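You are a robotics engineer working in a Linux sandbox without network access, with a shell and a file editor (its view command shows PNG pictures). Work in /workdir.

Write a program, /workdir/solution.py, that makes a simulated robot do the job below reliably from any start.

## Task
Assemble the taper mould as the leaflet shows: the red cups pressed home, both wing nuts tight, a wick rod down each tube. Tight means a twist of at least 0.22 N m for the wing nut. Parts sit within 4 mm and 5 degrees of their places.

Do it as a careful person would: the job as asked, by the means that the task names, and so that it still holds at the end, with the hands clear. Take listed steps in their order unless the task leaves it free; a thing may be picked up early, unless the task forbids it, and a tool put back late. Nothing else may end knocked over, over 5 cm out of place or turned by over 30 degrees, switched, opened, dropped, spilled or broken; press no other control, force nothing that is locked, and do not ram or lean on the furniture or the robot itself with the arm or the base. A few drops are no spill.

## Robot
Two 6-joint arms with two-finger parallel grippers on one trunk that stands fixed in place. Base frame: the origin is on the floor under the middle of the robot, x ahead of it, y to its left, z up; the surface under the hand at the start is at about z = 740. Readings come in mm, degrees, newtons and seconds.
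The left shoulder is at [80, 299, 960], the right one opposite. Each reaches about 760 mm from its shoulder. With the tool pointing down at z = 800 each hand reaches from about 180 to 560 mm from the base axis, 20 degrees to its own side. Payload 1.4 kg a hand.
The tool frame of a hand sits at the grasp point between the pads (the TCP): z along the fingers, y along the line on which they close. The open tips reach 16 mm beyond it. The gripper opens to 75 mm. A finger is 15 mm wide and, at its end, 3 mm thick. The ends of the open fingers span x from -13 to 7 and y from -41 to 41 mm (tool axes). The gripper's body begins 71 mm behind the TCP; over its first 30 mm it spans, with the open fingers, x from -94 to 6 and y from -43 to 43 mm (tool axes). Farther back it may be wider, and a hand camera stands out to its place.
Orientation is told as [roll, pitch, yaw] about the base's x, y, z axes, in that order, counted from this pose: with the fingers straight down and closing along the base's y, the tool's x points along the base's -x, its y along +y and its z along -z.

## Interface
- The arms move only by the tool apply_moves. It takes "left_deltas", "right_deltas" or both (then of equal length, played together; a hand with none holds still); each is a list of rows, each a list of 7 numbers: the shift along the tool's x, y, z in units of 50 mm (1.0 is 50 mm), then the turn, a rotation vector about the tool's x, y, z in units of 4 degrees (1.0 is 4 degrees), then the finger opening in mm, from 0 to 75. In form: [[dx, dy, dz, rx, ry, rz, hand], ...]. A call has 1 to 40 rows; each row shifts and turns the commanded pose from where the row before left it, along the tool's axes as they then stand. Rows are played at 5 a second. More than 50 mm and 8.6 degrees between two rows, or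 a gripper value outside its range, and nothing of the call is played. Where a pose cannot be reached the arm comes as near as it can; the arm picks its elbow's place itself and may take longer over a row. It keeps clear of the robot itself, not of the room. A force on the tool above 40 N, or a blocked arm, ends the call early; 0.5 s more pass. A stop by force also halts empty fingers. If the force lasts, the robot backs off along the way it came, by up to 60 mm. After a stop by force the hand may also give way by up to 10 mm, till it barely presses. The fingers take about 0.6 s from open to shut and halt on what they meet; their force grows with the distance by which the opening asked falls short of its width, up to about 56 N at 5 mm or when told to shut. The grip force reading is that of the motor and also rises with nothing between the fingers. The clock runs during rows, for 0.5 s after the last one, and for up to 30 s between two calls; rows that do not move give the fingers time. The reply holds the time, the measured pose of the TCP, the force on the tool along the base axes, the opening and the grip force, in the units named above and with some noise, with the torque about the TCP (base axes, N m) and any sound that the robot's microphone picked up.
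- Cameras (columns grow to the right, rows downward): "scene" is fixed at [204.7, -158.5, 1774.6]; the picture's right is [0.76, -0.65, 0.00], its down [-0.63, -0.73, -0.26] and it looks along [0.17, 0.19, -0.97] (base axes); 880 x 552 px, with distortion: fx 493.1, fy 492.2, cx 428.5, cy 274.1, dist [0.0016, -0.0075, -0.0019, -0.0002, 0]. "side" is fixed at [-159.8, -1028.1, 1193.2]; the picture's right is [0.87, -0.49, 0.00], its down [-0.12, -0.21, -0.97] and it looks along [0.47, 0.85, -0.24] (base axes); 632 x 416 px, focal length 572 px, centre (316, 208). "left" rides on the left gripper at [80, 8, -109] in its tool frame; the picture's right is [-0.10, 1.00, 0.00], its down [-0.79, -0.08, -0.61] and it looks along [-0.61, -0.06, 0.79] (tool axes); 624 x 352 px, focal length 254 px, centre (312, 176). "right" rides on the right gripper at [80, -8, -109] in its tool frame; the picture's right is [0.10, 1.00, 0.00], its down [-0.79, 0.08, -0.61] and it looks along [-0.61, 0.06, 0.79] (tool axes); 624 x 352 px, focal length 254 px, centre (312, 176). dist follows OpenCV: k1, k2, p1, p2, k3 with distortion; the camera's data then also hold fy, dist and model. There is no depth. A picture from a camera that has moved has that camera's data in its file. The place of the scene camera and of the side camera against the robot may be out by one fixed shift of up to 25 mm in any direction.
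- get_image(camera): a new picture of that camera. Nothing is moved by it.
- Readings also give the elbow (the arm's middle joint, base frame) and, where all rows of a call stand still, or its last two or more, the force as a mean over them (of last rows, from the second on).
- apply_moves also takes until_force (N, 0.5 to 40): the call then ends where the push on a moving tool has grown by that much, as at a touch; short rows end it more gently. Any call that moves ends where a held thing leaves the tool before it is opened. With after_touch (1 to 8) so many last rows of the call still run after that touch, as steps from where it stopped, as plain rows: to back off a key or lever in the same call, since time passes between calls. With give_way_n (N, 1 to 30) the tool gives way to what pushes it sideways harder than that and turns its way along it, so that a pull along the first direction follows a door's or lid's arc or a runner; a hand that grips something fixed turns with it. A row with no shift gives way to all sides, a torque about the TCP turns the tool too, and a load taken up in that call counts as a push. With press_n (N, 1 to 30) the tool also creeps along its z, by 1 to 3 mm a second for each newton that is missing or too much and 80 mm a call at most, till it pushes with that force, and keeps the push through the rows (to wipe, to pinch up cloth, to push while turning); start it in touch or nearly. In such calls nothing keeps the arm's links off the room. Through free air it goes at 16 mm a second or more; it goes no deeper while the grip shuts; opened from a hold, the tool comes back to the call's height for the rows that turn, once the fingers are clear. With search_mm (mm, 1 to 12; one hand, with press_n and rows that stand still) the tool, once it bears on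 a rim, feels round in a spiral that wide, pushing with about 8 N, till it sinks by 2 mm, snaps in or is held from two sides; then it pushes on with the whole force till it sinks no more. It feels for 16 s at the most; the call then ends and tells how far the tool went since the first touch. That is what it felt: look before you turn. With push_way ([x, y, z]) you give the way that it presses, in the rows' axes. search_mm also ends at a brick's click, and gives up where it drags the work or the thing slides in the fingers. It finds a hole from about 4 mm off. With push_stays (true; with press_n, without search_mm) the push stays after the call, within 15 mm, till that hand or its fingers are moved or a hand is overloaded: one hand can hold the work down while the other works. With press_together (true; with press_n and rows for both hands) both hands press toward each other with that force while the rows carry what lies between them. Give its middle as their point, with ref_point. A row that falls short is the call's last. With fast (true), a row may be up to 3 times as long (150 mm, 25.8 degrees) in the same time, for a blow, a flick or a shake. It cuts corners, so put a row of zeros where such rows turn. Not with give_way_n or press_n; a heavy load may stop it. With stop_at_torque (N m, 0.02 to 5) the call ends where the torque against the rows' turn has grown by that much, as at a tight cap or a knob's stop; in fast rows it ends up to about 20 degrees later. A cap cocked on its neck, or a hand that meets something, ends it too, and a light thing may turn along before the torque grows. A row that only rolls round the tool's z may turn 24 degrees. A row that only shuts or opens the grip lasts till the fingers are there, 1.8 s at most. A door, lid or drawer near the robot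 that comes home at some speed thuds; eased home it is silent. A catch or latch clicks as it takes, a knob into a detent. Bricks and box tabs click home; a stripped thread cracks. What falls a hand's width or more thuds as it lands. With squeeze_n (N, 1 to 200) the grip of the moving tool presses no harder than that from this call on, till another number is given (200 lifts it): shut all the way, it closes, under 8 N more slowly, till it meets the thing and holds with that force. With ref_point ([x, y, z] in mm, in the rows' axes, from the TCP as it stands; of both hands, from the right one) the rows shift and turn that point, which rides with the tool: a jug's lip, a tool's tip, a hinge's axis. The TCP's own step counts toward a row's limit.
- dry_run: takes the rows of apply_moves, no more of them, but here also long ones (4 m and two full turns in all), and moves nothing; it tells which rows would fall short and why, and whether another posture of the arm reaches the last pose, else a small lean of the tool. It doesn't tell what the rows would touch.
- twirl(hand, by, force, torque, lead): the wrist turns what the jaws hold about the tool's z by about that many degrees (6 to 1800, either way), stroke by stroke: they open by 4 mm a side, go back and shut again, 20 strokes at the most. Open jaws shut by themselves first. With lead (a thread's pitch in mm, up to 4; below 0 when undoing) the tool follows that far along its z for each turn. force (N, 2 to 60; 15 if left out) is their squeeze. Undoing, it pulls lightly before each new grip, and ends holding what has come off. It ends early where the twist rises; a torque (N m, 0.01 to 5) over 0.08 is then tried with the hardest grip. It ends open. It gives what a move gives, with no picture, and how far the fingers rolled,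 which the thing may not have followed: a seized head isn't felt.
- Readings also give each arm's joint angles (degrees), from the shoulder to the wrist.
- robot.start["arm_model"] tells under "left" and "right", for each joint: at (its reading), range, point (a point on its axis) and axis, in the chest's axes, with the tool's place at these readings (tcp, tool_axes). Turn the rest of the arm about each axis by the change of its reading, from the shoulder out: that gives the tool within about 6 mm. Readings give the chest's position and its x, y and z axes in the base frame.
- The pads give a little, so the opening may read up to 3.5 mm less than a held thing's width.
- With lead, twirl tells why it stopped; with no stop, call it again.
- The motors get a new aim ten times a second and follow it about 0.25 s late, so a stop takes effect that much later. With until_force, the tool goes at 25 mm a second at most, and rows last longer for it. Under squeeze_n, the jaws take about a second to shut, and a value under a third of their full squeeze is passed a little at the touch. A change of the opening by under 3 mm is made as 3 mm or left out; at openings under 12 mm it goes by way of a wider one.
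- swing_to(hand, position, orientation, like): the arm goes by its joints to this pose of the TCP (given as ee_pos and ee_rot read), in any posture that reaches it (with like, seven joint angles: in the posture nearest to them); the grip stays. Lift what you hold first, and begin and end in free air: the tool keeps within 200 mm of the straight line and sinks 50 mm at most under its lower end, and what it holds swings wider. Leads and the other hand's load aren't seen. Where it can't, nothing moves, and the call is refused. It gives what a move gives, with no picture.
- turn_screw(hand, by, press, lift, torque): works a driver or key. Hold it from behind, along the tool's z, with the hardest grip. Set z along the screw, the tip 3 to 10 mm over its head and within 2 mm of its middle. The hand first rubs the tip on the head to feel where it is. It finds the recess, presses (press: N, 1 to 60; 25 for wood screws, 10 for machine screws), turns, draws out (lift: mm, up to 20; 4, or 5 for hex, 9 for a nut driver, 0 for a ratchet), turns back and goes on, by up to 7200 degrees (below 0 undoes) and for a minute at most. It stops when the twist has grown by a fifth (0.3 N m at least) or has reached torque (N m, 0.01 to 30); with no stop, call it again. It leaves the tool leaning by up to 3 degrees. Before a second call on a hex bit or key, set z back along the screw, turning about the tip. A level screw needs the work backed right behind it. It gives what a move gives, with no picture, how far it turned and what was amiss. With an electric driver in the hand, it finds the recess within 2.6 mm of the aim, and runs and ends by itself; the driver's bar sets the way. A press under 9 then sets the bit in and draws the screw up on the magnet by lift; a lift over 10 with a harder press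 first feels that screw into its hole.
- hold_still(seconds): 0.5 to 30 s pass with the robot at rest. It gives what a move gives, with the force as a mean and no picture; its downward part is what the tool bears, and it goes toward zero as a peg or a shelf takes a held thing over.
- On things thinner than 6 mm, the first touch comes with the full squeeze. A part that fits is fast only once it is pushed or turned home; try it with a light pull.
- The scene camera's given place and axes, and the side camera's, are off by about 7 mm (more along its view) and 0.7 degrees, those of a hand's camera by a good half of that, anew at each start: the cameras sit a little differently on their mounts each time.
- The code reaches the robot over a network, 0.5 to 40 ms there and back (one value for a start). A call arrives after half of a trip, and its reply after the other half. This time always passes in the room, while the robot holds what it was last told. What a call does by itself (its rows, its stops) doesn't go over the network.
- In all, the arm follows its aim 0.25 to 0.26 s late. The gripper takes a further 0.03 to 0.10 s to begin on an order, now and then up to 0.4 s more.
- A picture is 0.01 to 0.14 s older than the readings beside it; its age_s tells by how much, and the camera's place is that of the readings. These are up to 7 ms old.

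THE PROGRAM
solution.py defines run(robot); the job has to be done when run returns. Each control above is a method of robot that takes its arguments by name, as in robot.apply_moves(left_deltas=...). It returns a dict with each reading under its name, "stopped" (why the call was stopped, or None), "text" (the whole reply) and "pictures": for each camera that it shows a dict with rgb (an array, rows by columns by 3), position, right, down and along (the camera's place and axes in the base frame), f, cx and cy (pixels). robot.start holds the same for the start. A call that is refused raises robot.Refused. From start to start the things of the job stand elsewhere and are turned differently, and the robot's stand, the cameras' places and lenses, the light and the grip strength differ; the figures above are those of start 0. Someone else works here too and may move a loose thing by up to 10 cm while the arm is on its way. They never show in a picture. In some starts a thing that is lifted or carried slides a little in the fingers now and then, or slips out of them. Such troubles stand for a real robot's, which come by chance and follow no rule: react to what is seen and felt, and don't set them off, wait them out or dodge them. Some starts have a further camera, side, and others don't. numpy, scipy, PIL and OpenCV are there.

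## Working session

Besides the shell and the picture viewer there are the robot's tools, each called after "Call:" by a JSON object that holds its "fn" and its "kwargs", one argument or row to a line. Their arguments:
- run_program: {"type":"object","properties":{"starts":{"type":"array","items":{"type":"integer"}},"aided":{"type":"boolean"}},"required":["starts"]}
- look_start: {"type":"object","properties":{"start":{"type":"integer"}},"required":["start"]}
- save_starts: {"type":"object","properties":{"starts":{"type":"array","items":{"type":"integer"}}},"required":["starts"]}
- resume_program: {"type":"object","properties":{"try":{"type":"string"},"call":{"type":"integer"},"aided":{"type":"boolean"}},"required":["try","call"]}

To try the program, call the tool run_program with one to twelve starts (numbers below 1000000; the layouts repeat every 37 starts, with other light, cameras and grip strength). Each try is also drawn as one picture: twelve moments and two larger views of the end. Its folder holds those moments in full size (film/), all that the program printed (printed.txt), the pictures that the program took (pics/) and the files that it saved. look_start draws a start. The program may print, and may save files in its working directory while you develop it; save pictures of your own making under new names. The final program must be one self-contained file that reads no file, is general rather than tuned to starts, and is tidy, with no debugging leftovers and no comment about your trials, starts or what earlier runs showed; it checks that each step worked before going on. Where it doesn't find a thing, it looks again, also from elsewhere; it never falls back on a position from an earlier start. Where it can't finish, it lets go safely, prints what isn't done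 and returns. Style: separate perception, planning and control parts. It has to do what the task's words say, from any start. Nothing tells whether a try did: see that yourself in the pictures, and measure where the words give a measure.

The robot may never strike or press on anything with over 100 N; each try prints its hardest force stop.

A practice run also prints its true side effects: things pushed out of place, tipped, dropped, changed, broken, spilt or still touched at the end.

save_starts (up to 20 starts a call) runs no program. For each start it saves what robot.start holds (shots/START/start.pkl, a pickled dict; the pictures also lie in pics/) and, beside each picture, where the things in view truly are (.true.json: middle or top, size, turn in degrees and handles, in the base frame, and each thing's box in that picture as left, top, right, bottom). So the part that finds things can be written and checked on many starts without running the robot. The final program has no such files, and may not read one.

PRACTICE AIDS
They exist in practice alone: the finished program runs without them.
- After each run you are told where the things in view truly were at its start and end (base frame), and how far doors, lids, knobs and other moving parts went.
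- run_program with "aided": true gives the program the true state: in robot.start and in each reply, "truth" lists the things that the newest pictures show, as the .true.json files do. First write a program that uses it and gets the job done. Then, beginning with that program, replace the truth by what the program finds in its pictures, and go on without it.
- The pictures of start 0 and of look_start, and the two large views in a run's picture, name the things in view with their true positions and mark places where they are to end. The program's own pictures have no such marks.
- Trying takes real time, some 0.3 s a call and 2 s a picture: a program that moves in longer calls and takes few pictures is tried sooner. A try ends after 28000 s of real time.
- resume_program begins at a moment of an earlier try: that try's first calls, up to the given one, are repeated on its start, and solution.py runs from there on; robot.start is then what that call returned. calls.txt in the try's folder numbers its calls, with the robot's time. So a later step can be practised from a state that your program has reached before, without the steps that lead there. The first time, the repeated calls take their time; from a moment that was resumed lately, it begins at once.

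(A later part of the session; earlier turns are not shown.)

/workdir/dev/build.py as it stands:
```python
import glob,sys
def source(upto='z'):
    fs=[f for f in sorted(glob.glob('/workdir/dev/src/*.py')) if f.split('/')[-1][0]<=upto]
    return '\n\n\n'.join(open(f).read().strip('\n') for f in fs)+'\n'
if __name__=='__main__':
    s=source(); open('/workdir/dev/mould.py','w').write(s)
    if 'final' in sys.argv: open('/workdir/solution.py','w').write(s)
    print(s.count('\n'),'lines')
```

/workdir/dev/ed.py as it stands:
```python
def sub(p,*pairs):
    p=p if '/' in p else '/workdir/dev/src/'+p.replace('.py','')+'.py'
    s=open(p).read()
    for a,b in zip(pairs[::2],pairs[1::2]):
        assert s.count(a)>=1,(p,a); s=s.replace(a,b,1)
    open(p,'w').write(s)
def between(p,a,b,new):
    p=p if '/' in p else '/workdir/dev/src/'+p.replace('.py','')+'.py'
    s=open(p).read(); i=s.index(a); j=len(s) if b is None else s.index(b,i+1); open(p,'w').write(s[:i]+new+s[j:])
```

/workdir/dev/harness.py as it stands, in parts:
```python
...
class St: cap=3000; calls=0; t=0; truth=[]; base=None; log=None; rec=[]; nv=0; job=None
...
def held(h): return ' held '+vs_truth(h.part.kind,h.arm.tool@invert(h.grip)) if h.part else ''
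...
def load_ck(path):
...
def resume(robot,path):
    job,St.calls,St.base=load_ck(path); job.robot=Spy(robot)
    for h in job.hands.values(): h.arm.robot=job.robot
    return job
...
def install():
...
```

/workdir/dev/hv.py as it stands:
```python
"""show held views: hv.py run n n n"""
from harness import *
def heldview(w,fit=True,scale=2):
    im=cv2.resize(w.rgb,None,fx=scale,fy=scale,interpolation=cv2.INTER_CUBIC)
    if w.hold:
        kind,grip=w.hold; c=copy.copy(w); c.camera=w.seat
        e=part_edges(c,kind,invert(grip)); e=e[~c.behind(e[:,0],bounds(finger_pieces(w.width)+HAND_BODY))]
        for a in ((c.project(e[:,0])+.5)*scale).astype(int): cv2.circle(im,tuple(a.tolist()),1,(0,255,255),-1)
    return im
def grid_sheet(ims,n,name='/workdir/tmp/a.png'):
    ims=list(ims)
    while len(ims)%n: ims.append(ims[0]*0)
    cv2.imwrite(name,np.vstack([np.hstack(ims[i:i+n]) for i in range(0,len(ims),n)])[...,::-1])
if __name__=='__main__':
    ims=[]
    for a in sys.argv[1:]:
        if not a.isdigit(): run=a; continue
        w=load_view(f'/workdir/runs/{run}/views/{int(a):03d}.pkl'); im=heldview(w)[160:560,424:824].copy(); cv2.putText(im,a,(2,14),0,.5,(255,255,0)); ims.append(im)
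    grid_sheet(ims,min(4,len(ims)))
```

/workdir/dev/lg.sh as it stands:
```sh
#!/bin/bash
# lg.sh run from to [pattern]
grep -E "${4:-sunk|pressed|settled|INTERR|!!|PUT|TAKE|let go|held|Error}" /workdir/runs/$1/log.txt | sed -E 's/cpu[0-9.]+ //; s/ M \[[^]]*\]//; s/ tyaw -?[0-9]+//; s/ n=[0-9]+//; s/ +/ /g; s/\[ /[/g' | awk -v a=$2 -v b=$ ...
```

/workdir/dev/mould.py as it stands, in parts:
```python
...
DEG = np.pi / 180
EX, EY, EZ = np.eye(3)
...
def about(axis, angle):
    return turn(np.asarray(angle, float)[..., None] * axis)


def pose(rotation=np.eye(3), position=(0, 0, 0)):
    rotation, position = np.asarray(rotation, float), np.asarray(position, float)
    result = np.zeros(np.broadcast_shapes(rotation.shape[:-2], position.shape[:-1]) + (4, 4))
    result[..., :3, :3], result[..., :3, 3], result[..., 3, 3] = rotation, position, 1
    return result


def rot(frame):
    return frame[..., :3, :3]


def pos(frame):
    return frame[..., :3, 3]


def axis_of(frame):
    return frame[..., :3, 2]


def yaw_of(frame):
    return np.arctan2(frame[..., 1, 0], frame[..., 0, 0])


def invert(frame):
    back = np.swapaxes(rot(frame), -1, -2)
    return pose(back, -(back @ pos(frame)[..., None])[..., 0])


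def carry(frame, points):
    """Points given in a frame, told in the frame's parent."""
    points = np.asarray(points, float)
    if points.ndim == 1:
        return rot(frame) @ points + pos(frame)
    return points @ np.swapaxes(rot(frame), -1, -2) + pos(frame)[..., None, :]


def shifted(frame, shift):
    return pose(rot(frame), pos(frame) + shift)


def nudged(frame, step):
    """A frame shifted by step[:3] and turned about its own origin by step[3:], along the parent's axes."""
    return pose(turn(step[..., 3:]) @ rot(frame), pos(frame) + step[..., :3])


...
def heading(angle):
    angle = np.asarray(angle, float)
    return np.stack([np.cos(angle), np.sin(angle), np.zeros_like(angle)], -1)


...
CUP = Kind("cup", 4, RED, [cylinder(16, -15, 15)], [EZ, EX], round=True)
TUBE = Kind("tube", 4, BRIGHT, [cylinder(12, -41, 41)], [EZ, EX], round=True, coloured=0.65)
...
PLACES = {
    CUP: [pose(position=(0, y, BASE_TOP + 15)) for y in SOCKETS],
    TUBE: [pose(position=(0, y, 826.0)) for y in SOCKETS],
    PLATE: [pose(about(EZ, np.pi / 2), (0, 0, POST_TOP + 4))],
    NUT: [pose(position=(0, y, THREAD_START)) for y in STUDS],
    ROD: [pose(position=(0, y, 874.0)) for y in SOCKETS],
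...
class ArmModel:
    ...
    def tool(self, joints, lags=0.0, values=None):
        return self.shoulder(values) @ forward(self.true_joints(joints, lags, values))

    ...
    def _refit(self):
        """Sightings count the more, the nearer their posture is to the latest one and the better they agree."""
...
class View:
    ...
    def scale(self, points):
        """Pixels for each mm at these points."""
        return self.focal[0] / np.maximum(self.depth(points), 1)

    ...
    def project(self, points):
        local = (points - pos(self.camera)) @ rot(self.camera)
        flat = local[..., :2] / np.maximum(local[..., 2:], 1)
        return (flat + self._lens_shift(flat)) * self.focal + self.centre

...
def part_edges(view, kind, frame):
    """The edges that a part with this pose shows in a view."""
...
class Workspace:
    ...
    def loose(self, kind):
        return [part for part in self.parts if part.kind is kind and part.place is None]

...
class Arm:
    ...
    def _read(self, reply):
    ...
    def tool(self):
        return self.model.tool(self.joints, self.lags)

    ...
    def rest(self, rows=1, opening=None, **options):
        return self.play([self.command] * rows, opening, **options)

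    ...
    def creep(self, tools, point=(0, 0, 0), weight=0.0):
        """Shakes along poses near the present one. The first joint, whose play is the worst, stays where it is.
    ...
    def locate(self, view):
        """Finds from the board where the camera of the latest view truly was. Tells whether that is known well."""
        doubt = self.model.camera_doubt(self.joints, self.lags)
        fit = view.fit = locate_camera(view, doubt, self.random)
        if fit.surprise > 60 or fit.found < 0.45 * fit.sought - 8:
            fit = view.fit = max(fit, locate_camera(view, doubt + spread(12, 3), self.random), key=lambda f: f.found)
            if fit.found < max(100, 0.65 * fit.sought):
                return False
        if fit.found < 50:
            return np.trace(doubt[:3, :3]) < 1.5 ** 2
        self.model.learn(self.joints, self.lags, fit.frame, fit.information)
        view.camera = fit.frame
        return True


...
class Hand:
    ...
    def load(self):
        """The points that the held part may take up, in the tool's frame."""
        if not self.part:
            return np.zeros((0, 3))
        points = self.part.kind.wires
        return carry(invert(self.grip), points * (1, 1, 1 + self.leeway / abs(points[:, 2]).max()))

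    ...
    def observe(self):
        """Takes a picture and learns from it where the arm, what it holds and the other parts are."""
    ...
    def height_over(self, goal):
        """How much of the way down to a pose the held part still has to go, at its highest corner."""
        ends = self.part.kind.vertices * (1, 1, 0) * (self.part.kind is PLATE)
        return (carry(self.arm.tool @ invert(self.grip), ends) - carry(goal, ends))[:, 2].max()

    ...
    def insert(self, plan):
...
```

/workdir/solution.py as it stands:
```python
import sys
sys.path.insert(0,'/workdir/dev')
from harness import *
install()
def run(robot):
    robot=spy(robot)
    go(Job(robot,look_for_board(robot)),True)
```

```bash
cd /workdir/dev; sed -n 1,30p /workdir/runs/030_start147/log.txt | cut -c1-160;  sed -n 90,110p /workdir/runs/030_start147/log.txt | cut -c1-160; grep -c "LOOK FAILED" /workdir/runs/030_start147/log.txt; ls /workdir/runs/030_start147/pics | sed -n '28,45p'; ls /workdir/runs/030_start147/views | wc -l; cat ov.py
```

```text
   8   13   look0 l 354/402 s1 m[-0.  0. -0.] cpu1.0 n=44124
  10   17   look1 l 262/275 s2 m[-0. -0. -0.] cpu0.3 n=44124
  12   24   look2 l 113/115 s1 m[0.1 0.1 0. ] cpu0.3 n=44124
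  14   28   look3 l 315/386 s0 m[ 0. -0.  0.] cpu1.0 n=44124
  16   32   look4 l 308/333 s3 m[ 0.  -0.  -0.1] cpu0.4 n=44124
  18   36   look5 l 329/383 s1 m[ 0.   0.  -0.1] cpu0.4 n=44124
  20   38   look6 l 337/388 s2 m[ 0.1 -0.4  0.1] cpu0.3 n=44124
  20   38 checkpoint 20
  23   46   look7 r 396/437 s3 m[-0.  0. -0.] cpu0.9 n=44124
  25   50   look8 r 389/417 s1 m[-0.1  0.  -0. ] cpu0.4 n=44124
  27   57   look9 r 131/145 s1 m[-0.1 -0.  -0.1] cpu0.4 n=44124
  29   61   look10 r 329/382 s1 m[0.  0.1 0. ] cpu1.0 n=44124
  31   65   look11 r 380/393 s2 m[-0.1  0.  -0. ] cpu0.4 n=44124
  33   69   look12 r 351/386 s2 m[-0.   0.1  0.1] cpu0.4 n=44124
  35   72   look13 r 373/417 s1 m[-0.1  0.2  0.1] cpu0.3 n=44124
  35   72 checkpoint 35
  35   72 planned cpu2.0 0.3
  36   79 TAKE left cup [-129.   236.1  767.8] tilt 0 err [-0.   0.1 -0.2] ttilt 0 tyaw -63 cost 0.3 slant 0 open 48
  38   82   look14 l 273/315 s1 m[-0.  0.  0.] cpu0.2 n=44124
  38   82   revised cup [-128.8  236.1  768. ] tilt 0 err [0.2 0.1 0. ] ttilt 0 tyaw -63
  40   84   look15 l 188/238 s2 m[ 0.1 -0.  -0. ] cpu0.3 n=44124
  40   84   revised cup [-128.8  236.3  768. ] tilt 0 err [ 0.2  0.3 -0. ] ttilt 0 tyaw -63
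  41   87   settled [-0.6 -0.6  0.7] tcp [-130.3  235.7  799.7] sl 0 F [ 0.3 -0.5  1. ] M [0 1 0] w 48.0 g 0
  42   90   sunk [ 0.4 -0.9  0.2] tcp [-129.4  235.3  782.2] sl 0 F [ 0.4 -0.1  0.8] M [ 3 -2 -5] w 48.0 g 0
  43   92  took tcp [-129.3  235.8  782.2] sl 0 F [ 0.7 -0.4 -0.2] M [2 4 1] w 28.5 g 4
  44   92   look16 l 156/213 s0 m[ 0.   0.1 -0. ] cpu0.2 hf 74/107 s8 d[-1.4  0.1  2.   0.3 -3.6  0. ] held cup [-128.7  235.9  768. ] tilt 0 err [ 0.3 -0.1 -0.
  45   93 checkpoint 45
  45   93  PUT 3 cost 0.7 cpu0.0 [  0.  78. 782.] slant 0
  47   98   look17 l 206/244 s1 m[-0.1  0.1  0. ] cpu0.3 hf 73/109 s1 d[ 0.5  0.2 -0.3 -0.3 -2.  -0.1] held cup [  0.3  78.6 802.7] tilt 0 err [ 0.3 -0.4 -0.3] 
  51  107   settled [-1.2 -0.7 -2.7] tcp [ -1.6  77.4 808.5] sl 0 F [-0.5  1.2  0.3] M [ 1 -1  1] w 31.6 g 6
 117  222   look36 l 111/158 s1 m[0.2 0.3 0.1] cpu0.2 hf 71/109 s2 d[ 0.6  0.1  0.3  0.1 -2.4 -0.1] held cup [  0.2 -27.2 786.6] tilt 0 err [ 0.2 -0.2  0.6] tti
 119  226   pushed 22 tcp [ -0.6 -26.  802.1] sl 8 F [-3.   1.5  0.4] M [ 0 -1 -1] w 31.0 g 40
 120  229    !!  heard: snap
 120  229   pushed 28 tcp [ -0.1 -26.2 801. ] sl 8 F [-1.4  1.2 -1. ] M [-16 -15   4] w 31.0 g 40
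 120  229   pressed tcp [ -0.1 -26.2 801. ] sl 8 F [-1.4  1.2 -1. ] M [-16 -15   4] w 31.0 g 40
 121  230   let go cup [  0.5 -26.5 782. ] tilt 0 err [ 0.5 -0.5  0. ] ttilt 0 tyaw 127 tcp [  0.2 -26.1 800.9] sl 8 F [-1.2  1.2  0.4] M [ 2 -3  3] w 41.9 g 0
 123  231   look37 l 136/206 s1 m[-0.2 -0.1  0.1] cpu0.3 n=14124
 123  231   confirm cup yaw -30 ev 1.00 0.91 0.61 cup [  0. -26. 782.] tilt 0 err [0. 0. 0.] ttilt 0 tyaw 127
 123  231 checkpoint 123
 123  231 planned cpu2.8 30.1
 128  240   LOOK FAILED
 128  240  inspected [180.  395.2 755. ]
 128  240 checkpoint 128
 128  240 planned cpu2.6 30.1
 133  247   LOOK FAILED
 133  247  inspected [180.  395.2 755. ]
 133  247 checkpoint 133
 133  247 planned cpu2.6 30.1
 138  253   LOOK FAILED
 138  253  inspected [180.  395.2 755. ]
 138  253 checkpoint 138
113
029_right.png
031_right.json
031_right.png
034_right.json
034_right.png
036_right.json
036_right.png
039_right.json
039_right.png
041_right.json
041_right.png
044_right.json
044_right.png
048_left.json
048_left.png
050_left.json
050_left.png
056_left.json
38
"""ov.py run n n ...: views with the board's edges and the believed parts"""
from harness import *
from hv import grid_sheet
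ims=[]; S=1
for a in sys.argv[1:]:
    if a.startswith('x'): S=float(a[1:]); continue
    if not a.isdigit(): run=a; continue
    w=load_view(f'/workdir/runs/{run}/views/{int(a):03d}.pkl'); im=cv2.resize(w.rgb,None,fx=S,fy=S,interpolation=cv2.INTER_CUBIC)
    e=board_edges(w); e=e[w.shows(e[:,0])]
    for p in ((w.project(e[:,0])+.5)*S).astype(int): cv2.circle(im,tuple(p.tolist()),1,(0,255,255),-1)
    for k,f,pl in w.parts:
        if w.shows(pos(f)):
            for p in ((w.project(part_edges(w,k,f)[:,0])+.5)*S).astype(int): cv2.circle(im,tuple(np.clip(p,-99,9999).tolist()),1,(255,255,0) if pl is None else (255,0,255),-1)
    cv2.putText(im,a,(2,14),0,.5,(255,255,0)); ims.append(im)
    print(a,[(t[0].name[:3],t[1].round(0).tolist(),t[3]) for t in w.truth if t[0] and abs(t[1][0])<60 and abs(t[1][1])<160])
grid_sheet(ims,2 if S<=1.1 else 1)
```

```bash
cd /workdir/dev; ls /workdir/runs/030_start147/pics | grep png | sed -n '38,46p'; cat > t71.py <<'EOF'
from harness import *
from hv import grid_sheet
import glob
job,c,base=load_ck('/workdir/runs/030_start147/ck/123.pkl'); W=job.workspace
p=W.loose(CUP)[0]; print(p.frame,p.assurance,len(p.views),[round(v.scale(p.middle),2) for v in p.views])
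ims=[]
for v in p.views:
    c=v.project(p.middle); k=8; x,y=(c-30).astype(int); im=cv2.resize(v.rgb[max(y,0):y+60,max(x,0):x+60],None,fx=k,fy=k,interpolation=cv2.INTER_CUBIC)
    for q in ((v.project(part_edges(v,CUP,p.frame)[:,0])-(max(x,0),max(y,0))+.5)*k).astype(int): cv2.circle(im,tuple(q.tolist()),2,(0,255,255),-1)
    ims.append(cv2.resize(im,(400,400)))
f=sorted(glob.glob('/workdir/runs/030_start147/pics/*.png'))[45]; print(f)
im=cv2.imread(f)[...,::-1]
out=np.zeros((752,1200,3),np.uint8); out[:400,:400*len(ims)]=np.hstack(ims); out[400:,:624]=im
cv2.imwrite('/workdir/tmp/a.png',out[...,::-1])
EOF
python3 t71.py
```

```text
119_left.png
126_left.png
129_left.png
135_left.png
141_left.png
143_left.png
150_left.png
153_left.png
155_left.png
[[  0.7   0.7   0.  180. ]
 [  0.7  -0.7  -0.  395.2]
 [  0.    0.   -1.  755. ]
 [  0.    0.    0.    1. ]] 0.44984144950730237 3 [np.float64(0.71), np.float64(0.67), np.float64(0.66)]
/workdir/runs/030_start147/pics/155_left.png
```

View /workdir/tmp/a.png

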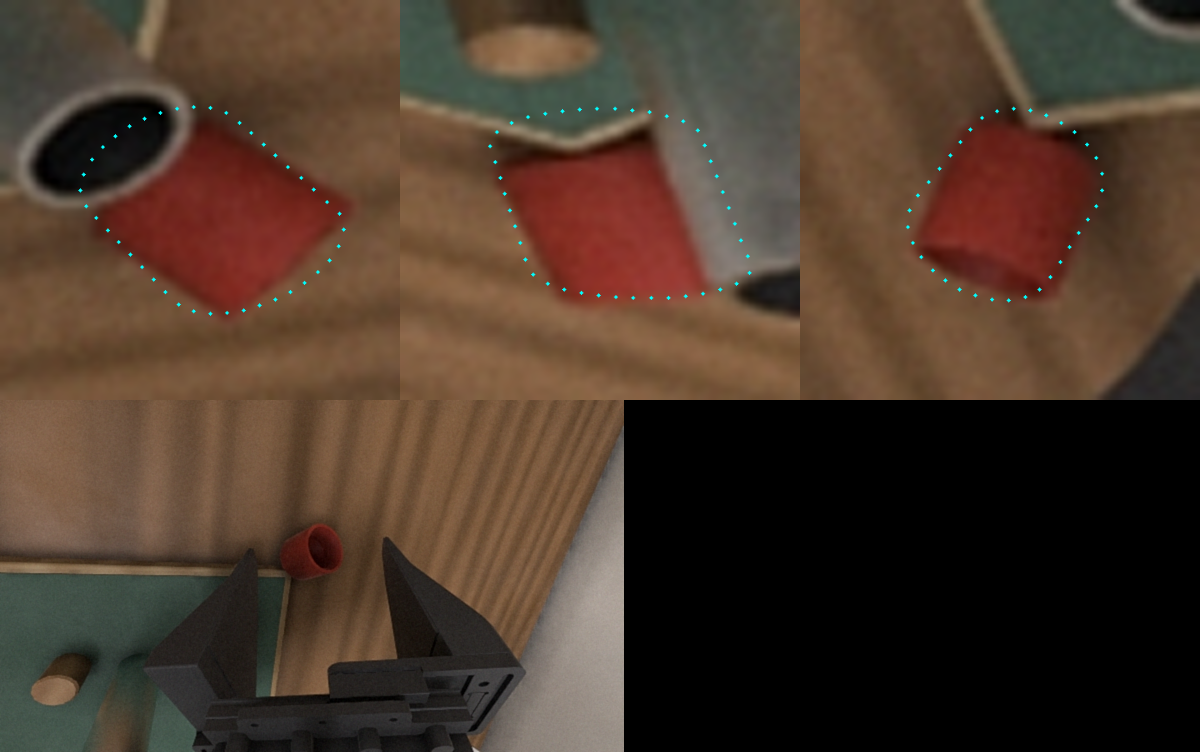

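```bash
cd /workdir/dev; python3 - <<'EOF'
from ed import *
sub('m_arm','''        if fit.found < 50:
            return np.trace(doubt[:3, :3]) < 1.5 ** 2
''','''        if fit.found < np.clip(0.7 * fit.sought, 20, 50):
            return np.trace(doubt[:3, :3]) < 4 ** 2
''')
EOF
W=175 ./lg.sh 030_start128 150 330 'INTERR|!!|PUT|TAKE|let go|confirm|LOSE|SEARCH|took|RIDD|sunk|stirred|pushed|pressed|holds' | head -90
```

```text
 155 315 sunk [-0.1 0.6 -0.5] tcp [-90.3 354.2 783.4] sl 30 F [0.3 0.6 -1. ] w 47.8 g 0
 156 316 took tcp [-89.8 354.8 783.8] sl 30 F [-0.1 -1.4 1.3] w 27.5 g 8
 158 318 PUT 1 cost 1.6 [0. -26. 782.] slant 30
 171 346 sunk [2.1 -4.6 9.8] tcp [-0.8 -26. 807.8] sl 31 F [-1.9 2.2 0.1] w 31.6 g 6
 172 354 stirred 2.0 1.7 tcp [-4.1 -20.4 799.9] sl 29 F [-1.4 1. -0.8] w 31.6 g 6
 173 356 sunk [-0.7 0.8 0.8] tcp [-3.2 -21.4 798.9] sl 29 F [-2.2 1. 1.5] w 31.6 g 7
 176 360 !! heard: snap
 176 360 pushed 22 tcp [-3.8 -21.6 797.8] sl 29 F [2.5 0.6 2.6] w 31.0 g 42
 176 360 pressed tcp [-3.8 -21.6 797.8] sl 29 F [2.5 0.6 2.6] w 31.0 g 42
 177 361 let go cup [-1.5 -25.5 781.7] tilt 1 err [-1.5 0.5 -0.3] ttilt 0 tcp [-3.9 -22. 797.9] sl 29 F [-0.2 -0.1 0.5] w 42.0 g 0
 179 363 confirm cup yaw -60 ev 0.91 0.85 0.53 cup [0. -26. 782.] tilt 0 err [0. 0. 0.] ttilt 0
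 180 371 TAKE right tube [-73.8 8.1 793.8] tilt 0 err [0.2 0.1 -0.2] ttilt 0 cost 0.3 slant 7 open 40
 188 387 sunk [-0.8 -0.1 0.5] tcp [-77.5 6.3 820.8] sl 8 F [-1.1 -1.2 -0.2] w 41.8 g 0
 189 389 took tcp [-77.7 6.8 820.9] sl 8 F [-0.3 -0.3 0.1] w 22.9 g 22
 191 391 PUT 0 cost 0.1 [0. -78. 826.] slant 8
 205 417 sunk [3.9 0.6 6.1] tcp [-0.6 -79.6 864.2] sl 8 F [-1.5 0. -1.1] w 22.9 g 22
 206 426 stirred 2.0 1.3 tcp [-3.9 -77.8 854.5] sl 7 F [2. 0.7 0.3] w 22.9 g 22
 207 428 sunk [-0.5 1.2 -3.2] tcp [-3.7 -78.3 854.9] sl 7 F [0.5 -0.2 0.1] w 22.9 g 22
 208 430 sunk [0.6 -1.6 2.1] tcp [-2.8 -81.2 852.2] sl 7 F [0.9 0.3 0.4] w 22.9 g 22
 210 431 let go tube [0.6 -79.2 825.1] tilt 0 err [0.6 -1.2 -0.9] ttilt 0 tcp [-2.9 -81. 852.3] sl 7 F [0.7 0.5 -0.5] w 33.9 g 0
 212 433 confirm tube yaw 30 ev 0.72 1.08 0.84 tube [0. -78. 826.] tilt 0 err [0. 0. 0.] ttilt 0
 213 439 TAKE left tube [-14.8 360. 793.6] tilt 0 err [0.2 0. -0.4] ttilt 0 cost 0.8 slant 22 open 40
 221 454 sunk [0.6 -1.6 1.4] tcp [-18.1 358.4 820.4] sl 23 F [0.9 0.4 1.6] w 38.9 g 0
 222 455 took tcp [-18.1 357.9 820.4] sl 23 F [0.6 -0.1 1.5] w 22.9 g 22
 224 457 PUT 3 cost 0.4 [0. 78. 826.] slant 23
 233 476 sunk [3.7 -2.3 6.5] tcp [-0.4 78.1 864.4] sl 24 F [-0.6 0.9 1.3] w 22.9 g 22
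 234 485 stirred 2.0 4.2 tcp [-3.8 80.5 857.3] sl 22 F [-0.4 0.4 -0.4] w 22.9 g 21
 235 487 sunk [-0.3 -0.1 -1.2] tcp [-3.3 79.3 856.8] sl 23 F [-0.5 0.8 -0.7] w 22.9 g 22
 236 490 sunk [0.3 0. 3.1] tcp [-3.1 79.6 853.1] sl 23 F [-0.2 0.9 0.4] w 22.9 g 21
 238 491 let go tube [-0. 77.9 826.1] tilt 0 err [-0. -0.1 0.1] ttilt 0 tcp [-2.8 78.6 855.1] sl 23 F [-1.7 1.9 0.7] w 33.9 g 0
 240 492 confirm tube yaw -30 ev 0.82 0.85 0.81 tube [0. 78. 826.] tilt 0 err [0. 0. 0.] ttilt 0
 240 492 TAKE left tube [-17.5 289.3 793.4] tilt 0 err [0.5 0.3 -0.6] ttilt 0 cost 1.4 slant 30 open 40
 248 508 sunk [0.4 0.7 0.6] tcp [-21.1 291.1 819.1] sl 30 F [-1.3 0.5 0.2] w 39.7 g 0
 249 510 took tcp [-20.7 291.1 819.1] sl 30 F [0.2 -0.7 0. ] w 22.9 g 22
 251 512 PUT 2 cost 0.8 [0. 26. 826.] slant 30
 265 541 sunk [2.7 -2.8 6.9] tcp [1.4 27.4 863.6] sl 31 F [-0.8 1.2 -0.5] w 22.9 g 22
 266 549 stirred 2.0 10.9 tcp [-3.3 30.8 862.6] sl 30 F [-1.5 1.7 -1.6] w 22.9 g 21
 267 552 sunk [-1.4 3.2 6. ] tcp [-1.8 32.7 862.8] sl 30 F [-1.4 0.7 0.9] w 22.9 g 21
 268 560 stirred 3.0 10.7 tcp [-3.2 31.2 862.4] sl 30 F [-2.9 1.2 -0.8] w 22.9 g 22
 269 562 sunk [-1.8 2.8 5.9] tcp [-2. 32.4 862.6] sl 30 F [-1.6 1.8 -0.3] w 22.9 g 22
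 270 565 pushed 7.5 tcp [-1.9 32.2 862.1] sl 30 F [-1.8 1.3 1. ] w 22.9 g 21
 271 573 stirred 4.5 10.4 tcp [-3.4 30.4 862.2] sl 30 F [-2.3 2. -0.2] w 22.9 g 21
 272 576 sunk [-3.7 0.5 5.4] tcp [-3.9 30.2 862.1] sl 30 F [-2.4 1.3 -0.7] w 22.9 g 22
 273 578 pushed 11.25 tcp [-1.8 31.4 862.2] sl 30 F [0.4 -0.4 -0.3] w 22.9 g 21
 274 587 stirred 6.0 10.5 tcp [-2. 32. 862.2] sl 30 F [-2.1 1.7 -0.9] w 22.9 g 21
 275 589 sunk [-2.2 1.9 5.5] tcp [-2.6 31.8 862.2] sl 30 F [-2.5 1.5 -1.4] w 22.9 g 22
 276 592 pushed 15.0 tcp [-2.9 29.8 861.8] sl 30 F [-1. 1.5 -0.2] w 22.9 g 22
 276 592 INTERR Trying again: the tube doesn't go in.
 278 595 !! heard: pop
 278 595 PUT 2 cost 0.8 [0. 26. 826.] slant 30
 287 612 sunk [0. 1.3 12.4] tcp [-0.9 31.3 869.1] sl 31 F [-0.3 0.1 1.7] w 22.9 g 21
 288 620 stirred 2.0 9.3 tcp [-4.2 35.6 861.1] sl 29 F [-3.4 2.1 -0.1] w 22.9 g 21
 289 622 sunk [-0.7 1.5 3. ] tcp [-1.2 31.5 859.7] sl 31 F [-2. 0.9 -0.3] w 22.9 g 21
 290 626 sunk [-0.1 1.4 10.8] tcp [-0.7 31.8 859.5] sl 31 F [-2.2 2.2 2.5] w 22.9 g 22
 291 634 stirred 2.0 7.9 tcp [-1. 31.8 859.6] sl 31 F [-2.4 2.8 0.4] w 22.9 g 21
 292 637 sunk [-0.5 0.3 11.2] tcp [-0.9 30.8 859.9] sl 31 F [0.7 -0.8 3.6] w 22.9 g 21
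 293 645 stirred 3.0 8.2 tcp [-1.1 30.8 860. ] sl 30 F [0.6 0.4 2.2] w 22.9 g 21
 294 648 sunk [0.2 0.8 10.9] tcp [-0.4 31.3 859.6] sl 31 F [0. 0. 5.] w 22.9 g 21
 295 651 pushed 7.5 tcp [-0.2 32.9 858.8] sl 31 F [-3.3 2.1 1.8] w 22.9 g 20
 296 659 stirred 4.5 8.4 tcp [-0.7 30.1 860. ] sl 31 F [0. 0.3 2.2] w 22.9 g 21
 297 662 sunk [-0.6 -0.5 11.2] tcp [-1.1 30.5 859.8] sl 31 F [-0.3 1.2 1.5] w 22.9 g 21
 298 665 pushed 11.25 tcp [-0.9 30.2 859.6] sl 31 F [-3.3 2.5 2.8] w 22.9 g 20
 299 673 stirred 6.0 8.8 tcp [-1.8 29. 860.5] sl 31 F [2.2 -0.7 4.2] w 22.9 g 21
 300 677 sunk [-1.7 -2.8 11.5] tcp [-2.2 28.2 860.1] sl 31 F [1.2 -0.2 2. ] w 22.9 g 21
 301 679 pushed 15.0 tcp [-1.2 31.1 858.9] sl 31 F [0.5 2.4 5.6] w 22.9 g 22
 301 679 INTERR Trying again: the tube doesn't go in.
 303 683 PUT Nonew cost 9.2 [-120. 60. 794.] slant 30
 307 693 sunk [0.6 -0.1 3.4] tcp [-121.9 62.4 820.6] sl 30 F [-0.6 0.3 2.5] w 22.9 g 20
 308 694 let go tube [-119.2 60. 794.9] tilt 0 err [-4.2 5. 0.9] ttilt 1 tcp [-121.9 62.7 820.2] sl 30 F [-0.5 -0.1 -0.3] w 33.9 g 0
 310 702 TAKE right cup [0. 26. 782.] tilt 0 err [0. 0. -5.] ttilt 32 cost 6.1 slant 30 open 48
 312 707 confirm cup yaw -45 ev 0.92 0.76 0.24 cup [0. 26. 782.] tilt 0 err [0. 0. -5.] ttilt 32
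 315 715 sunk [1.4 1.2 1.8] tcp [-1.6 22.2 800. ] sl 30 F [-0.8 0.6 0. ] w 47.8 g 0
 316 717 took tcp [-2.7 23.3 800.2] sl 30 F [-0.4 -0.2 -1.2] w 31.6 g 9
 318 720 pushed 22 tcp [-0.4 22.5 800.1] sl 30 F [1.4 2.1 0.5] w 31.0 g 42
 319 723 pushed 28 tcp [0.4 22.4 799.7] sl 31 F [-1.5 0.6 -0.3] w 31.0 g 41
 320 726 pushed 33 tcp [-0.7 21.3 798.9] sl 30 F [-2.2 0. 0.8] w 31.0 g 41
 321 727 !! stopped in row 7 (right hand): the arm was blocked; the commanded pose is now the measured one
 321 727 pushed 38 tcp [-1.2 23.9 798.2] sl 31 F [0.8 0.1 3.5] w 30.7 g 40
 321 727 pressed tcp [-1.2 23.9 798.2] sl 31 F [0.8 0.1 3.5] w 30.7 g 40
 323 735 sunk [-2.6 6.1 1.1] tcp [1.1 24.1 800.3] sl 11 F [-0.4 0.9 7.8] w 30.7 g 41
 323 735 holds back True tcp [1.1 24.1 800.3] sl 11 F [-0.4 0.9 7.8] w 30.7 g 41
 324 736 let go cup [0.2 27.4 782.1] tilt 21 err [0.2 0.4 -5.9] ttilt 41 tcp [0.7 19.8 795.2] sl 12 F [-1. 1.7 5.1] w 41.8 g 0
 326 738 confirm cup yaw -45 ev 0.93 0.74 0.12 cup [0. 26. 782.] tilt 0 err [-1. 5. -5.] ttilt 59
 326 738 TAKE right tube [-119.2 60. 794. ] tilt 0 err [-5.2 5. 0. ] ttilt 0 cost 0.4 slant 15 open 40
 329 745 LOSE tube [-119.2 60. 794. ] tilt 0 err [-5.2 5. 0. ] ttilt 0
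 329 745 INTERR Trying again: the part isn't where it was.
```

```bash
cd /workdir/runs; for b in 026 027 028 029 030; do echo $b $(ls -d ${b}_* | wc -l) pops $(cat ${b}_*/log.txt | grep -c "pop") notin $(cat ${b}_*/log.txt | grep "doesn't go in" | sed 's/.*again: //' | sort | uniq -c | tr '\n' ' '); done; grep -l pop 02[2-9]_*/log.txt 030_*/log.txt; cat > /workdir/dev/t72.py <<'EOF'
import glob,re,sys,collections,numpy as np
st=collections.defaultdict(list)
num=r'-?\d+\.?\d*'
for f in sorted(sum((glob.glob(f'/workdir/runs/{b}_*/log.txt') for b in sys.argv[2:]),[])):
    kind=None; cur=None
    for l in open(f):
        if 'TAKE' in l: kind=l.split()[4]
        if ' PUT ' in l:
            cur=None
            if 'None' not in l and 'slant' in l: cur=dict(f=f.split('/')[-2],call=l.split()[0],sl=int(l.split()[-1]),stirs=0,err=None,first=None,side=None); st[kind].append(cur)
        if cur is None: continue
        if 'look' in l and 'held' in l and 'err' in l and cur['first'] is None:
            cur['err']=np.array(re.findall(num,l.split('err')[1].split(']')[0]),float); cur['tt']=l.split('tilt')[1].split()[0]+'/'+l.split('ttilt')[1].split()[0]
            cur['at']=np.array(re.findall(num,l.split('held')[1].split(']')[0]),float)
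        if 'sunk' in l and cur['first'] is None: cur['first']=np.array(re.findall(num,l.split('sunk')[1].split(']')[0]),float)
        if 'stirred' in l: cur['stirs']+=1
        if 'let go' in l or 'INTERR' in l: cur=None
for k,v in st.items(): print(k,len(v),sorted(collections.Counter(c['stirs'] for c in v).items()))
for c in st[sys.argv[1]]:
    if c['stirs']>=1 and c['err'] is not None: print(c['f'],c['call'],c['sl'],'stirs',c['stirs'],'err',c['err'],c['tt'],'first',c['first'])
EOF
python3 /workdir/dev/t72.py tube 029 030
```

```text
026 12 pops 2 notin 12 the tube doesn't go in. 30 the wick rod doesn't go in.
027 1 pops 0 notin
028 12 pops 2 notin 5 the guide plate doesn't go in. 5 the tube doesn't go in.
029 1 pops 0 notin
030 12 pops 7 notin 11 the tube doesn't go in. 5 the wick rod doesn't go in.
022_start112/log.txt
022_start113/log.txt
025_start112/log.txt
025_start114/log.txt
025_start119/log.txt
026_start115/log.txt
026_start143/log.txt
028_start131/log.txt
028_start133/log.txt
030_start123/log.txt
030_start128/log.txt
030_start134/log.txt
030_start135/log.txt
030_start141/log.txt
plate 15 [(0, 13), (1, 2)]
cup 50 [(0, 34), (1, 14), (2, 1), (3, 1)]
tube 55 [(0, 19), (1, 19), (2, 2), (3, 2), (4, 10), (5, 1), (6, 1), (8, 1)]
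nut 16 [(0, 11), (1, 5)]
rod 43 [(0, 38), (4, 5)]
030_start123 245 8 stirs 4 err [3.4 2.2 1.2] 1/0 first [2.7 1.7 7.6]
030_start123 272 6 stirs 4 err [4.2 1.4 0.1] 0/1 first [0.1 1.1 6.9]
030_start123 349 31 stirs 1 err [ 1.5  2.1 -1.2] 1/1 first [ 1.8 -2.1  5.9]
030_start123 379 30 stirs 4 err [-3.8 -2.2  1. ] 0/1 first [2.9 2.1 8. ]
030_start123 401 30 stirs 4 err [-2.9 -2.7  1. ] 0/1 first [2.5 2.  7.9]
030_start124 256 22 stirs 1 err [ 0.5 -1.  -1.1] 0/0 first [0.6 1.  3.2]
030_start128 191 8 stirs 1 err [ 0.4  0.7 -0.6] 0/1 first [3.9 0.6 6.1]
030_start128 224 23 stirs 1 err [-0.5  0.5 -1.2] 0/0 first [ 3.7 -2.3  6.5]
030_start128 251 30 stirs 4 err [ 0.6  1.2 -0.3] 0/0 first [ 2.7 -2.8  6.9]
030_start128 278 30 stirs 5 err [-0.   2.7 -0.4] 0/5 first [ 0.   1.3 12.4]
030_start128 367 38 stirs 4 err [1.2 1.2 2.2] 1/0 first [ 8.8 -8.6 20.1]
030_start128 394 38 stirs 1 err [ 3.3 -0.5  1.9] 1/8 first [ 7.9  2.9 12.5]
030_start129 229 23 stirs 1 err [-0.2  0.1  0.3] 0/1 first [ 1.8 -3.8  7.2]
030_start134 256 45 stirs 1 err [ 0.2  0.2 -0.1] 0/0 first [ 3.3 -3.1  7.2]
030_start134 340 15 stirs 1 err [ 0.4  0.7 -0.8] 0/180 first [3.2 0.8 6.4]
030_start135 214 15 stirs 1 err [ 0.2  1.  -0.3] 0/0 first [ 1.2 -1.8  6.4]
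030_start135 246 30 stirs 4 err [ 1.3  0.8 -0.4] 1/1 first [ 3.  -2.9  7.2]
030_start135 273 30 stirs 3 err [ 3.5 -0.8 -1.6] 0/0 first [ 8.6 -0.8 11.9]
030_start139 309 53 stirs 1 err [ 0.   0.9 -0.3] 0/179 first [ 2.4 -1.9  6.2]
030_start140 259 23 stirs 1 err [ 0.1  0.3 -0.1] 0/0 first [ 2.8 -3.9  6.3]
030_start140 286 30 stirs 6 err [ 0.4  0.2 -0.4] 0/0 first [3.6 1.9 8.6]
030_start140 349 53 stirs 1 err [-0.4  1.1  0.3] 1/179 first [3.9 2.6 8.3]
030_start141 235 23 stirs 4 err [ 0.   0.6 -0.3] 1/0 first [ 1.3 -3.4  7. ]
030_start141 262 23 stirs 8 err [-0.6  2.9 -0.2] 1/5 first [-0.2 -0.8  5.2]
030_start141 333 0 stirs 1 err [ 0.6 -0.1 -0.1] 0/0 first [2.8 1.6 6.8]
030_start141 365 23 stirs 1 err [ 0.2 -0.  -1.1] 1/2 first [ 1.2 -3.  13.8]
030_start141 416 45 stirs 1 err [ 0.1  0.2 -1.3] 0/179 first [ 0.9 -1.1  3.9]
030_start142 171 0 stirs 4 err [-0.   1.2 -1.4] 0/1 first [ 3.2 -0.6  5.7]
030_start142 192 0 stirs 4 err [-0.6  0.1 -0.8] 0/1 first [2.5 1.5 5.6]
030_start142 230 0 stirs 2 err [-0.1  0.9 -1.1] 0/1 first [3.9 1.7 6.6]
030_start142 263 8 stirs 1 err [ 0.5 -0.4 -1.1] 0/0 first [ 3.2 -2.4  6.8]
030_start142 295 15 stirs 1 err [0.6 0.2 0.7] 0/1 first [ 0.4 -0.7  4.4]
030_start142 328 22 stirs 1 err [-0.  -0.  -1.2] 0/0 first [4.5 1.2 6.2]
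030_start143 193 30 stirs 2 err [ 0.6 -0.6 -0.3] 0/0 first [ 3.2 -2.7  6.5]
030_start143 222 37 stirs 3 err [-0.4  0.6 -0.6] 1/2 first [ 2.7 -1.6 10.9]
030_start143 263 45 stirs 1 err [-0.1  1.  -0.9] 1/1 first [ 3.3 -0.2  6. ]cat: '027_*/log.txt': No such file or directory
cat: '027_*/log.txt': No such file or directory
```

```bash
cd /workdir/dev; for a in "135 246 272" "141 235 262" "142 171 230" "140 286 318" "143 193 245"; do set -- $a; echo == $1; W=120 ./lg.sh 030_start$1 $2 $3 'INTERR|!!|PUT|let go|sunk|stirred|pushed' | cut -c1-75; done; cat r1.py
```

```text
== 135
 246 486 PUT 2 cost 0.8 [0. 26. 826.] slant 30
 260 514 sunk [3. -2.9 7.2] tcp [-0.6 24. 865.7] sl 31 F [-2. 0.9 0.5] w 22
 261 522 stirred 2.0 11.2 tcp [-4.1 25.6 864.8] sl 30 F [0.5 0.2 0.6] w 22.
 262 525 sunk [-0.7 0.8 6.3] tcp [-3.5 27. 864.9] sl 30 F [1.1 -0.2 1.5] w 
 263 534 stirred 3.0 11.4 tcp [-3.3 27.3 864.9] sl 30 F [1.9 -1.1 -0.2] w 2
 264 536 sunk [-1.1 0.1 6.1] tcp [-4. 26.2 864.6] sl 30 F [-1.2 -0.4 0.8] w
 265 539 pushed 7.5 tcp [-4.1 25.8 864.5] sl 30 F [-2.1 1.3 0.2] w 22.9 g 2
 266 547 stirred 4.5 10.8 tcp [-3.8 25.8 864.4] sl 30 F [-0.5 0.1 -0.1] w 2
 267 550 sunk [0.2 1.2 5.9] tcp [-2.7 27.3 864.4] sl 30 F [1.2 0.2 1.4] w 2
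 268 552 pushed 11.25 tcp [-2.5 27.4 864.3] sl 30 F [-1.3 0.3 1.3] w 22.9 g
 269 560 stirred 6.0 10.6 tcp [-2.4 27.9 864.2] sl 30 F [0. 0.5 0.4] w 22.9
 270 563 sunk [-0.3 -0.7 5.6] tcp [-3.3 25.4 864.2] sl 31 F [-1.3 1.3 0.2] 
 271 566 pushed 15.0 tcp [-2.6 24.4 864. ] sl 31 F [-0.2 -0.2 1.7] w 22.9 g
 271 566 INTERR Trying again: the tube doesn't go in.
== 141
 235 472 PUT 3 cost 0.4 [0. 78. 826.] slant 23
 249 500 sunk [1.3 -3.4 7. ] tcp [-1.8 79.3 863. ] sl 23 F [1.6 -1.7 1.9] w
 250 508 stirred 2.0 10.2 tcp [-3.7 83.6 861.4] sl 22 F [-0.4 -0.2 -0.8] w 
 251 510 sunk [-1.9 1.1 5.5] tcp [-4.3 83.1 861.6] sl 22 F [0.2 -0.3 1.5] w
 252 519 stirred 3.0 10.1 tcp [-4. 83.6 861.3] sl 22 F [-0.8 1. 0.7] w 23.2
 253 521 sunk [-1.3 1.7 4.9] tcp [-3.8 83.8 861. ] sl 23 F [-2.7 2.3 -1.8] 
 254 524 pushed 7.5 tcp [-4.1 83.5 861. ] sl 23 F [-2.8 1.3 -1.1] w 23.2 g 
 255 532 stirred 4.5 9.9 tcp [-4.1 83.2 861.1] sl 22 F [-0.1 1. -0.3] w 23.
 256 535 sunk [-1.8 0.9 4.7] tcp [-4.3 82.8 860.9] sl 22 F [-1.4 1.1 -0.4] 
 257 537 pushed 11.25 tcp [-3.9 83. 861.1] sl 23 F [0.2 -0.9 2.1] w 23.2 g 
 258 546 stirred 6.0 9.6 tcp [-3.6 83.3 860.7] sl 22 F [-0.6 0. 0.1] w 23.2
 259 548 sunk [-1.2 1. 4.7] tcp [-3.7 83.1 860.8] sl 23 F [-0.7 0.2 2.3] w 
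 260 550 pushed 15.0 tcp [-3.8 82.6 860.6] sl 23 F [-1.6 2.2 -2.1] w 23.2 g
 260 550 INTERR Trying again: the tube doesn't go in.
 262 554 !! heard: pop
 262 554 PUT 3 cost 0.4 [0. 78. 826.] slant 23
== 142
 171 341 PUT 1 cost 0.0 [0. -26. 826.] slant 0
 179 356 sunk [3.2 -0.6 5.7] tcp [-0.7 -28.3 862.9] sl 1 F [0.2 -0.7 2. ] w
 180 364 stirred 2.0 10.6 tcp [-0.7 -27.4 862.8] sl 1 F [-0.1 -1.3 1.7] w 2
 181 367 sunk [2.8 0.6 5.7] tcp [-1.1 -27.1 862.9] sl 1 F [1.5 -0.6 2.6] w 
 182 375 stirred 3.0 11.0 tcp [-1.1 -28.2 863.2] sl 1 F [-0.5 -0.5 0.9] w 2
 183 378 sunk [3.1 -0.5 5.9] tcp [-0.8 -27.7 863.1] sl 1 F [1.3 -0.2 3.4] w
 184 380 pushed 7.5 tcp [-0.6 -27.6 863.2] sl 1 F [0.8 0.3 3. ] w 22.8 g 22
 185 388 stirred 4.5 11.0 tcp [-0.7 -27.7 863.2] sl 1 F [0.7 -1.3 1.8] w 22
 186 391 sunk [2.9 0.4 6.1] tcp [-1.3 -27.1 863.3] sl 1 F [1.9 -0.1 2.8] w 
 187 394 pushed 11.25 tcp [-2.1 -27. 862.8] sl 1 F [-0.9 -0.7 1.3] w 22.8 g
 188 402 stirred 6.0 10.8 tcp [-0.9 -28.8 863. ] sl 1 F [-0.8 -1.1 1.1] w 2
 189 404 sunk [3.5 -2.4 5.7] tcp [-0.4 -29.3 862.9] sl 1 F [-0.6 -0.2 2.5] 
 190 407 pushed 15.0 tcp [-0.8 -29. 863.1] sl 1 F [0.4 0.2 1.9] w 22.8 g 22
 190 407 INTERR Trying again: the tube doesn't go in.
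 192 410 PUT 1 cost 0.0 [0. -26. 826.] slant 0
 201 426 sunk [2.5 1.5 5.6] tcp [-1.1 -26.6 862.8] sl 1 F [-0.4 0.6 2.2] w 
 202 434 stirred 2.0 10.9 tcp [-1.1 -27.8 863.1] sl 0 F [-1.9 0.3 -0.3] w 2
 203 436 sunk [2.5 0.7 5.6] tcp [-1.1 -27.3 862.8] sl 1 F [-0.7 0. 1.7] w 2
 204 445 stirred 3.0 10.8 tcp [-0.9 -28.1 863. ] sl 0 F [-0.1 0.8 1.1] w 22
 205 447 sunk [2.3 -0.1 5.6] tcp [-1.3 -27.9 862.9] sl 1 F [-0.8 -0.9 2.1] 
 206 450 pushed 7.5 tcp [-1.5 -27.9 862.7] sl 0 F [-1.7 -0.6 1.5] w 22.8 g 
 207 458 stirred 4.5 10.8 tcp [-0.7 -28.5 863. ] sl 1 F [0.6 -1. 1.9] w 22.
 208 461 sunk [3.7 -1.6 5.8] tcp [-0.1 -29.1 863. ] sl 1 F [1.4 0.6 3.9] w 
 209 463 pushed 11.25 tcp [-0.2 -30.3 862.9] sl 1 F [-0.5 0.1 0.9] w 22.8 g
 210 472 stirred 6.0 10.8 tcp [0. -30.6 863.1] sl 0 F [0.1 -0.1 1.5] w 22.8
 211 474 sunk [2.8 -0.9 5.8] tcp [-0.8 -28.8 863. ] sl 1 F [0.3 -1. 2.3] w 
 212 476 pushed 15.0 tcp [-0.8 -29.5 863.2] sl 0 F [0.3 -0.7 2.2] w 22.8 g 
 212 476 INTERR Trying again: the tube doesn't go in.
 214 480 PUT Nonew cost 8.1 [-120. 30. 794.] slant 0
 218 489 sunk [-0.1 0.3 2.2] tcp [-122.5 27.9 820. ] sl 0 F [-1.8 -0.1 1.2]
 219 490 let go tube [-120.1 30.4 793.7] tilt 0 err [-1.1 -0.6 -0.3] ttilt 
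 227 503 sunk [0.3 0.2 0.9] tcp [-120.7 29.6 821.9] sl 0 F [-0.4 0.7 0.2] w
 230 507 PUT 1 cost 0.0 [0. -26. 826.] slant 0
== 140
 286 612 PUT 0 cost 0.7 [0. -78. 826.] slant 30
 300 640 sunk [3.6 1.9 8.6] tcp [-0.3 -77.1 866.4] sl 31 F [0.1 0.3 0.3] w 
 301 648 stirred 2.0 11.8 tcp [-5. -78.1 864.8] sl 30 F [-1.5 -0.7 -0.5] w 
 302 651 sunk [4.1 0.4 6.5] tcp [0.4 -78.4 864.3] sl 31 F [-0.6 -0.5 0.3] w
 303 659 stirred 3.0 9.7 tcp [-3.6 -79.1 862.6] sl 30 F [-0.5 -1.1 -1.5] w 
 304 662 sunk [-0.9 -0.5 4.6] tcp [-3.6 -78.9 862.5] sl 30 F [-0.1 0.1 2.2]
 305 664 pushed 7.5 tcp [-3. -79.9 862.1] sl 30 F [-3. 0.4 0.8] w 22.8 g 26
 306 673 stirred 4.5 9.3 tcp [-3.9 -79.2 862.2] sl 30 F [-0.3 -0.1 0.6] w 2
 307 675 sunk [-1. -0.8 4.3] tcp [-3.9 -79.4 862.2] sl 30 F [-1.3 -0.3 0.4]
 308 678 pushed 11.25 tcp [-4.1 -78.7 862.1] sl 30 F [-1.8 -0.4 0.8] w 22.8
 309 686 stirred 6.0 9.0 tcp [-3.8 -79. 861.9] sl 30 F [0.1 -0.6 0.1] w 22.
 310 688 sunk [-0.9 -0.9 3.8] tcp [-3.6 -79.4 861.7] sl 30 F [-1.3 -1.2 0.1
 311 692 sunk [-0.2 0.2 11.7] tcp [-3.3 -78.5 861.6] sl 30 F [-2.5 -0.3 3.2
 312 700 stirred 2.0 8.8 tcp [-2.9 -79.1 861.7] sl 30 F [1.3 -0.3 0.7] w 22
 313 703 sunk [0. 0. 11.6] tcp [-3.2 -78.9 861.4] sl 31 F [-1.4 0.1 2.8] w 
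 314 712 stirred 3.0 6.4 tcp [-2.8 -78.3 859.3] sl 30 F [1.3 1. -0.7] w 22.
 315 714 sunk [0.8 0.8 5. ] tcp [-2.5 -78.2 854.9] sl 31 F [-2.3 -0.5 -0.4]
 317 716 let go tube [0.6 -77.5 828. ] tilt 0 err [0.6 0.5 2. ] ttilt 0 tcp
== 143
 193 369 PUT 2 cost 1.0 [0. 26. 826.] slant 30
 202 388 sunk [3.2 -2.7 6.5] tcp [0. 26.5 865.2] sl 31 F [-0.6 0.3 -0.4] w 
 203 397 stirred 2.0 9.4 tcp [-3.1 29. 863.3] sl 30 F [2. -0.4 0.7] w 22.9 
 204 399 sunk [-0.6 1.3 4.3] tcp [-2.6 29.5 863.1] sl 30 F [0.5 -1.3 2.5] w
 205 408 stirred 3.0 4.7 tcp [-2.5 28.6 858.5] sl 30 F [1.7 -1.7 0.7] w 22.
 206 410 sunk [0.5 1.9 -0.6] tcp [-1.3 30.2 858.3] sl 30 F [1.7 -1.8 0.3] w
 207 412 sunk [-0.5 -0.3 3. ] tcp [-2.6 28.4 853.8] sl 30 F [0. 0.3 -0.3] w
 209 413 let go tube [-0.4 26. 826.1] tilt 0 err [-0.4 -0. 0.1] ttilt 0 tcp
 219 429 sunk [0.1 1.6 -2.2] tcp [117.4 186.9 815.8] sl 37 F [-2. -0.1 1.3]
 222 433 PUT 1 cost 1.7 [0. -26. 826.] slant 37
 236 461 sunk [2.7 -1.6 10.9] tcp [0.7 -22. 864.4] sl 38 F [-0.4 -1.3 -0.4]
 237 470 stirred 2.0 13.9 tcp [-5.2 -17.7 862.6] sl 37 F [1.2 -0.6 0. ] w 2
 238 472 sunk [1.7 -3.7 8. ] tcp [-0.1 -24. 861.6] sl 39 F [0.5 0.6 -1. ] w
 239 481 stirred 3.0 10.1 tcp [-1.6 -18.7 858.8] sl 37 F [1.6 -2. -0.7] w 2
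 240 483 sunk [-1.8 1.9 5.2] tcp [-2.8 -19.7 858.9] sl 37 F [1.1 -0.5 0.2] 
 241 486 pushed 7.5 tcp [-2. -18.8 858.9] sl 37 F [0.9 -0.7 1.3] w 23.1 g 2
 242 494 stirred 4.5 9.5 tcp [-2.4 -18.6 858.1] sl 37 F [-2.9 2.1 -1.4] w 2
 243 497 sunk [1.7 -3.4 9.1] tcp [-0.1 -23.7 862.6] sl 39 F [0.8 0.1 -0.2] 
 244 499 pushed 11.25 tcp [-2.4 -18.2 850.3] sl 37 F [-0.9 1.6 -0.9] w 23.1
 245 502 sunk [-1.3 3.9 2.7] tcp [-2.2 -18. 848.4] sl 37 F [1. 0. 0.1] w 23
import sys
sys.path.insert(0,'/workdir/dev')
from harness import *
install()
CK={137:'028_start137/ck/322',128:'028_start128/ck/310',134:'028_start134/ck/401'}
def run(robot):
    go(resume(robot,'/workdir/runs/%s.pkl'%open('/workdir/dev/ck.txt').read().strip()),kinds=(CUP,TUBE,PLATE))
```

```bash
cd /workdir/dev; python3 build.py; cat > r2.py <<'EOF'
import sys
sys.path.insert(0,'/workdir/dev')
from harness import *
install()
CASES={'030_start142':(171,181,1),'030_start128':(251,267,2),'030_start141':(235,251,3),'030_start135':(246,262,2)}
def setup(robot):
    for run,(ck,call,place) in CASES.items():
        rec=[r for r in pickle.load(open(f'/workdir/runs/{run}/rec.pkl','rb')) if r[0]==call][0]
        if abs(rec[1]-robot.start['t'])<0.3: break
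    else: raise RuntimeError('no case')
    job=resume(robot,f'/workdir/runs/{run}/ck/{ck}.pkl'); St.calls=call
    h=[h for h in job.hands.values() if h.part][0]; a=h.arm
    a.model._refit(); a.model._refit(); a._read(robot.start); a.command,a.bias=rec[3],rec[5]
    h.observe(); f=a.tool@invert(h.grip)
    return job,h,a,pose(about(EZ,yaw_of(f)),pos(PLACES[TUBE][place]))
def show(h,goal,what):
    a=h.arm; f=a.tool@invert(h.grip)
    print(what,f'h {h.height_over(goal):.1f} foot',(carry(a.tool,h.foot())-pos(goal))[:2],'lean',axis_of(f)[:2]/DEG,'F',a.force,'w',a.width)
def wiggle(h,goal,tilt,twist,weight,n=32):
    a=h.arm; ang=np.linspace(0,4*np.pi,n); env=np.interp(ang,np.array([0,.5,3.5,4])*np.pi,[0,1,1,0])
    foot=pose(position=-41*EZ); base=shifted(goal@foot,(h.height_over(goal)-0.7)*EZ)
    steps=np.zeros((n,6)); steps[:,3:]=tilt*DEG*env[:,None]*heading(ang); steps[:,5]=twist*DEG*env*np.sin(ang)
    a.creep(nudged(base,steps)@invert(foot)@h.grip,h.foot(),weight=weight)
def run(robot):
    job,h,a,goal=setup(robot); show(h,goal,'start')
    for v in open('/workdir/dev/variant.txt').read().split():
        k,*p=v.split(','); p=list(map(float,p))
        if k=='w': wiggle(h,goal,*p)
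        if k=='s':
            r=a.rest(2,press_n=p[0],search_mm=p[1],push_way=(rot(a.tool).T@-EZ).tolist()); print(r,a.reply['text'][:0],[l for l in a.reply['text'].split('\n') if 'felt' in l or 'search' in l or 'sank' in l or 'went' in l]); a.command=a.joints
        show(h,goal,v)
        if h.height_over(goal)<3: break
    h.observe(); show(h,goal,'end'); print(held(h))
EOF
cp r2.py ../solution.py; echo "w,0,10,2.5 w,0,10,2.5 w,3,0,2.5 w,3,0,2.5 s,10,4" > variant.txt
```

```text
2872 lines
```

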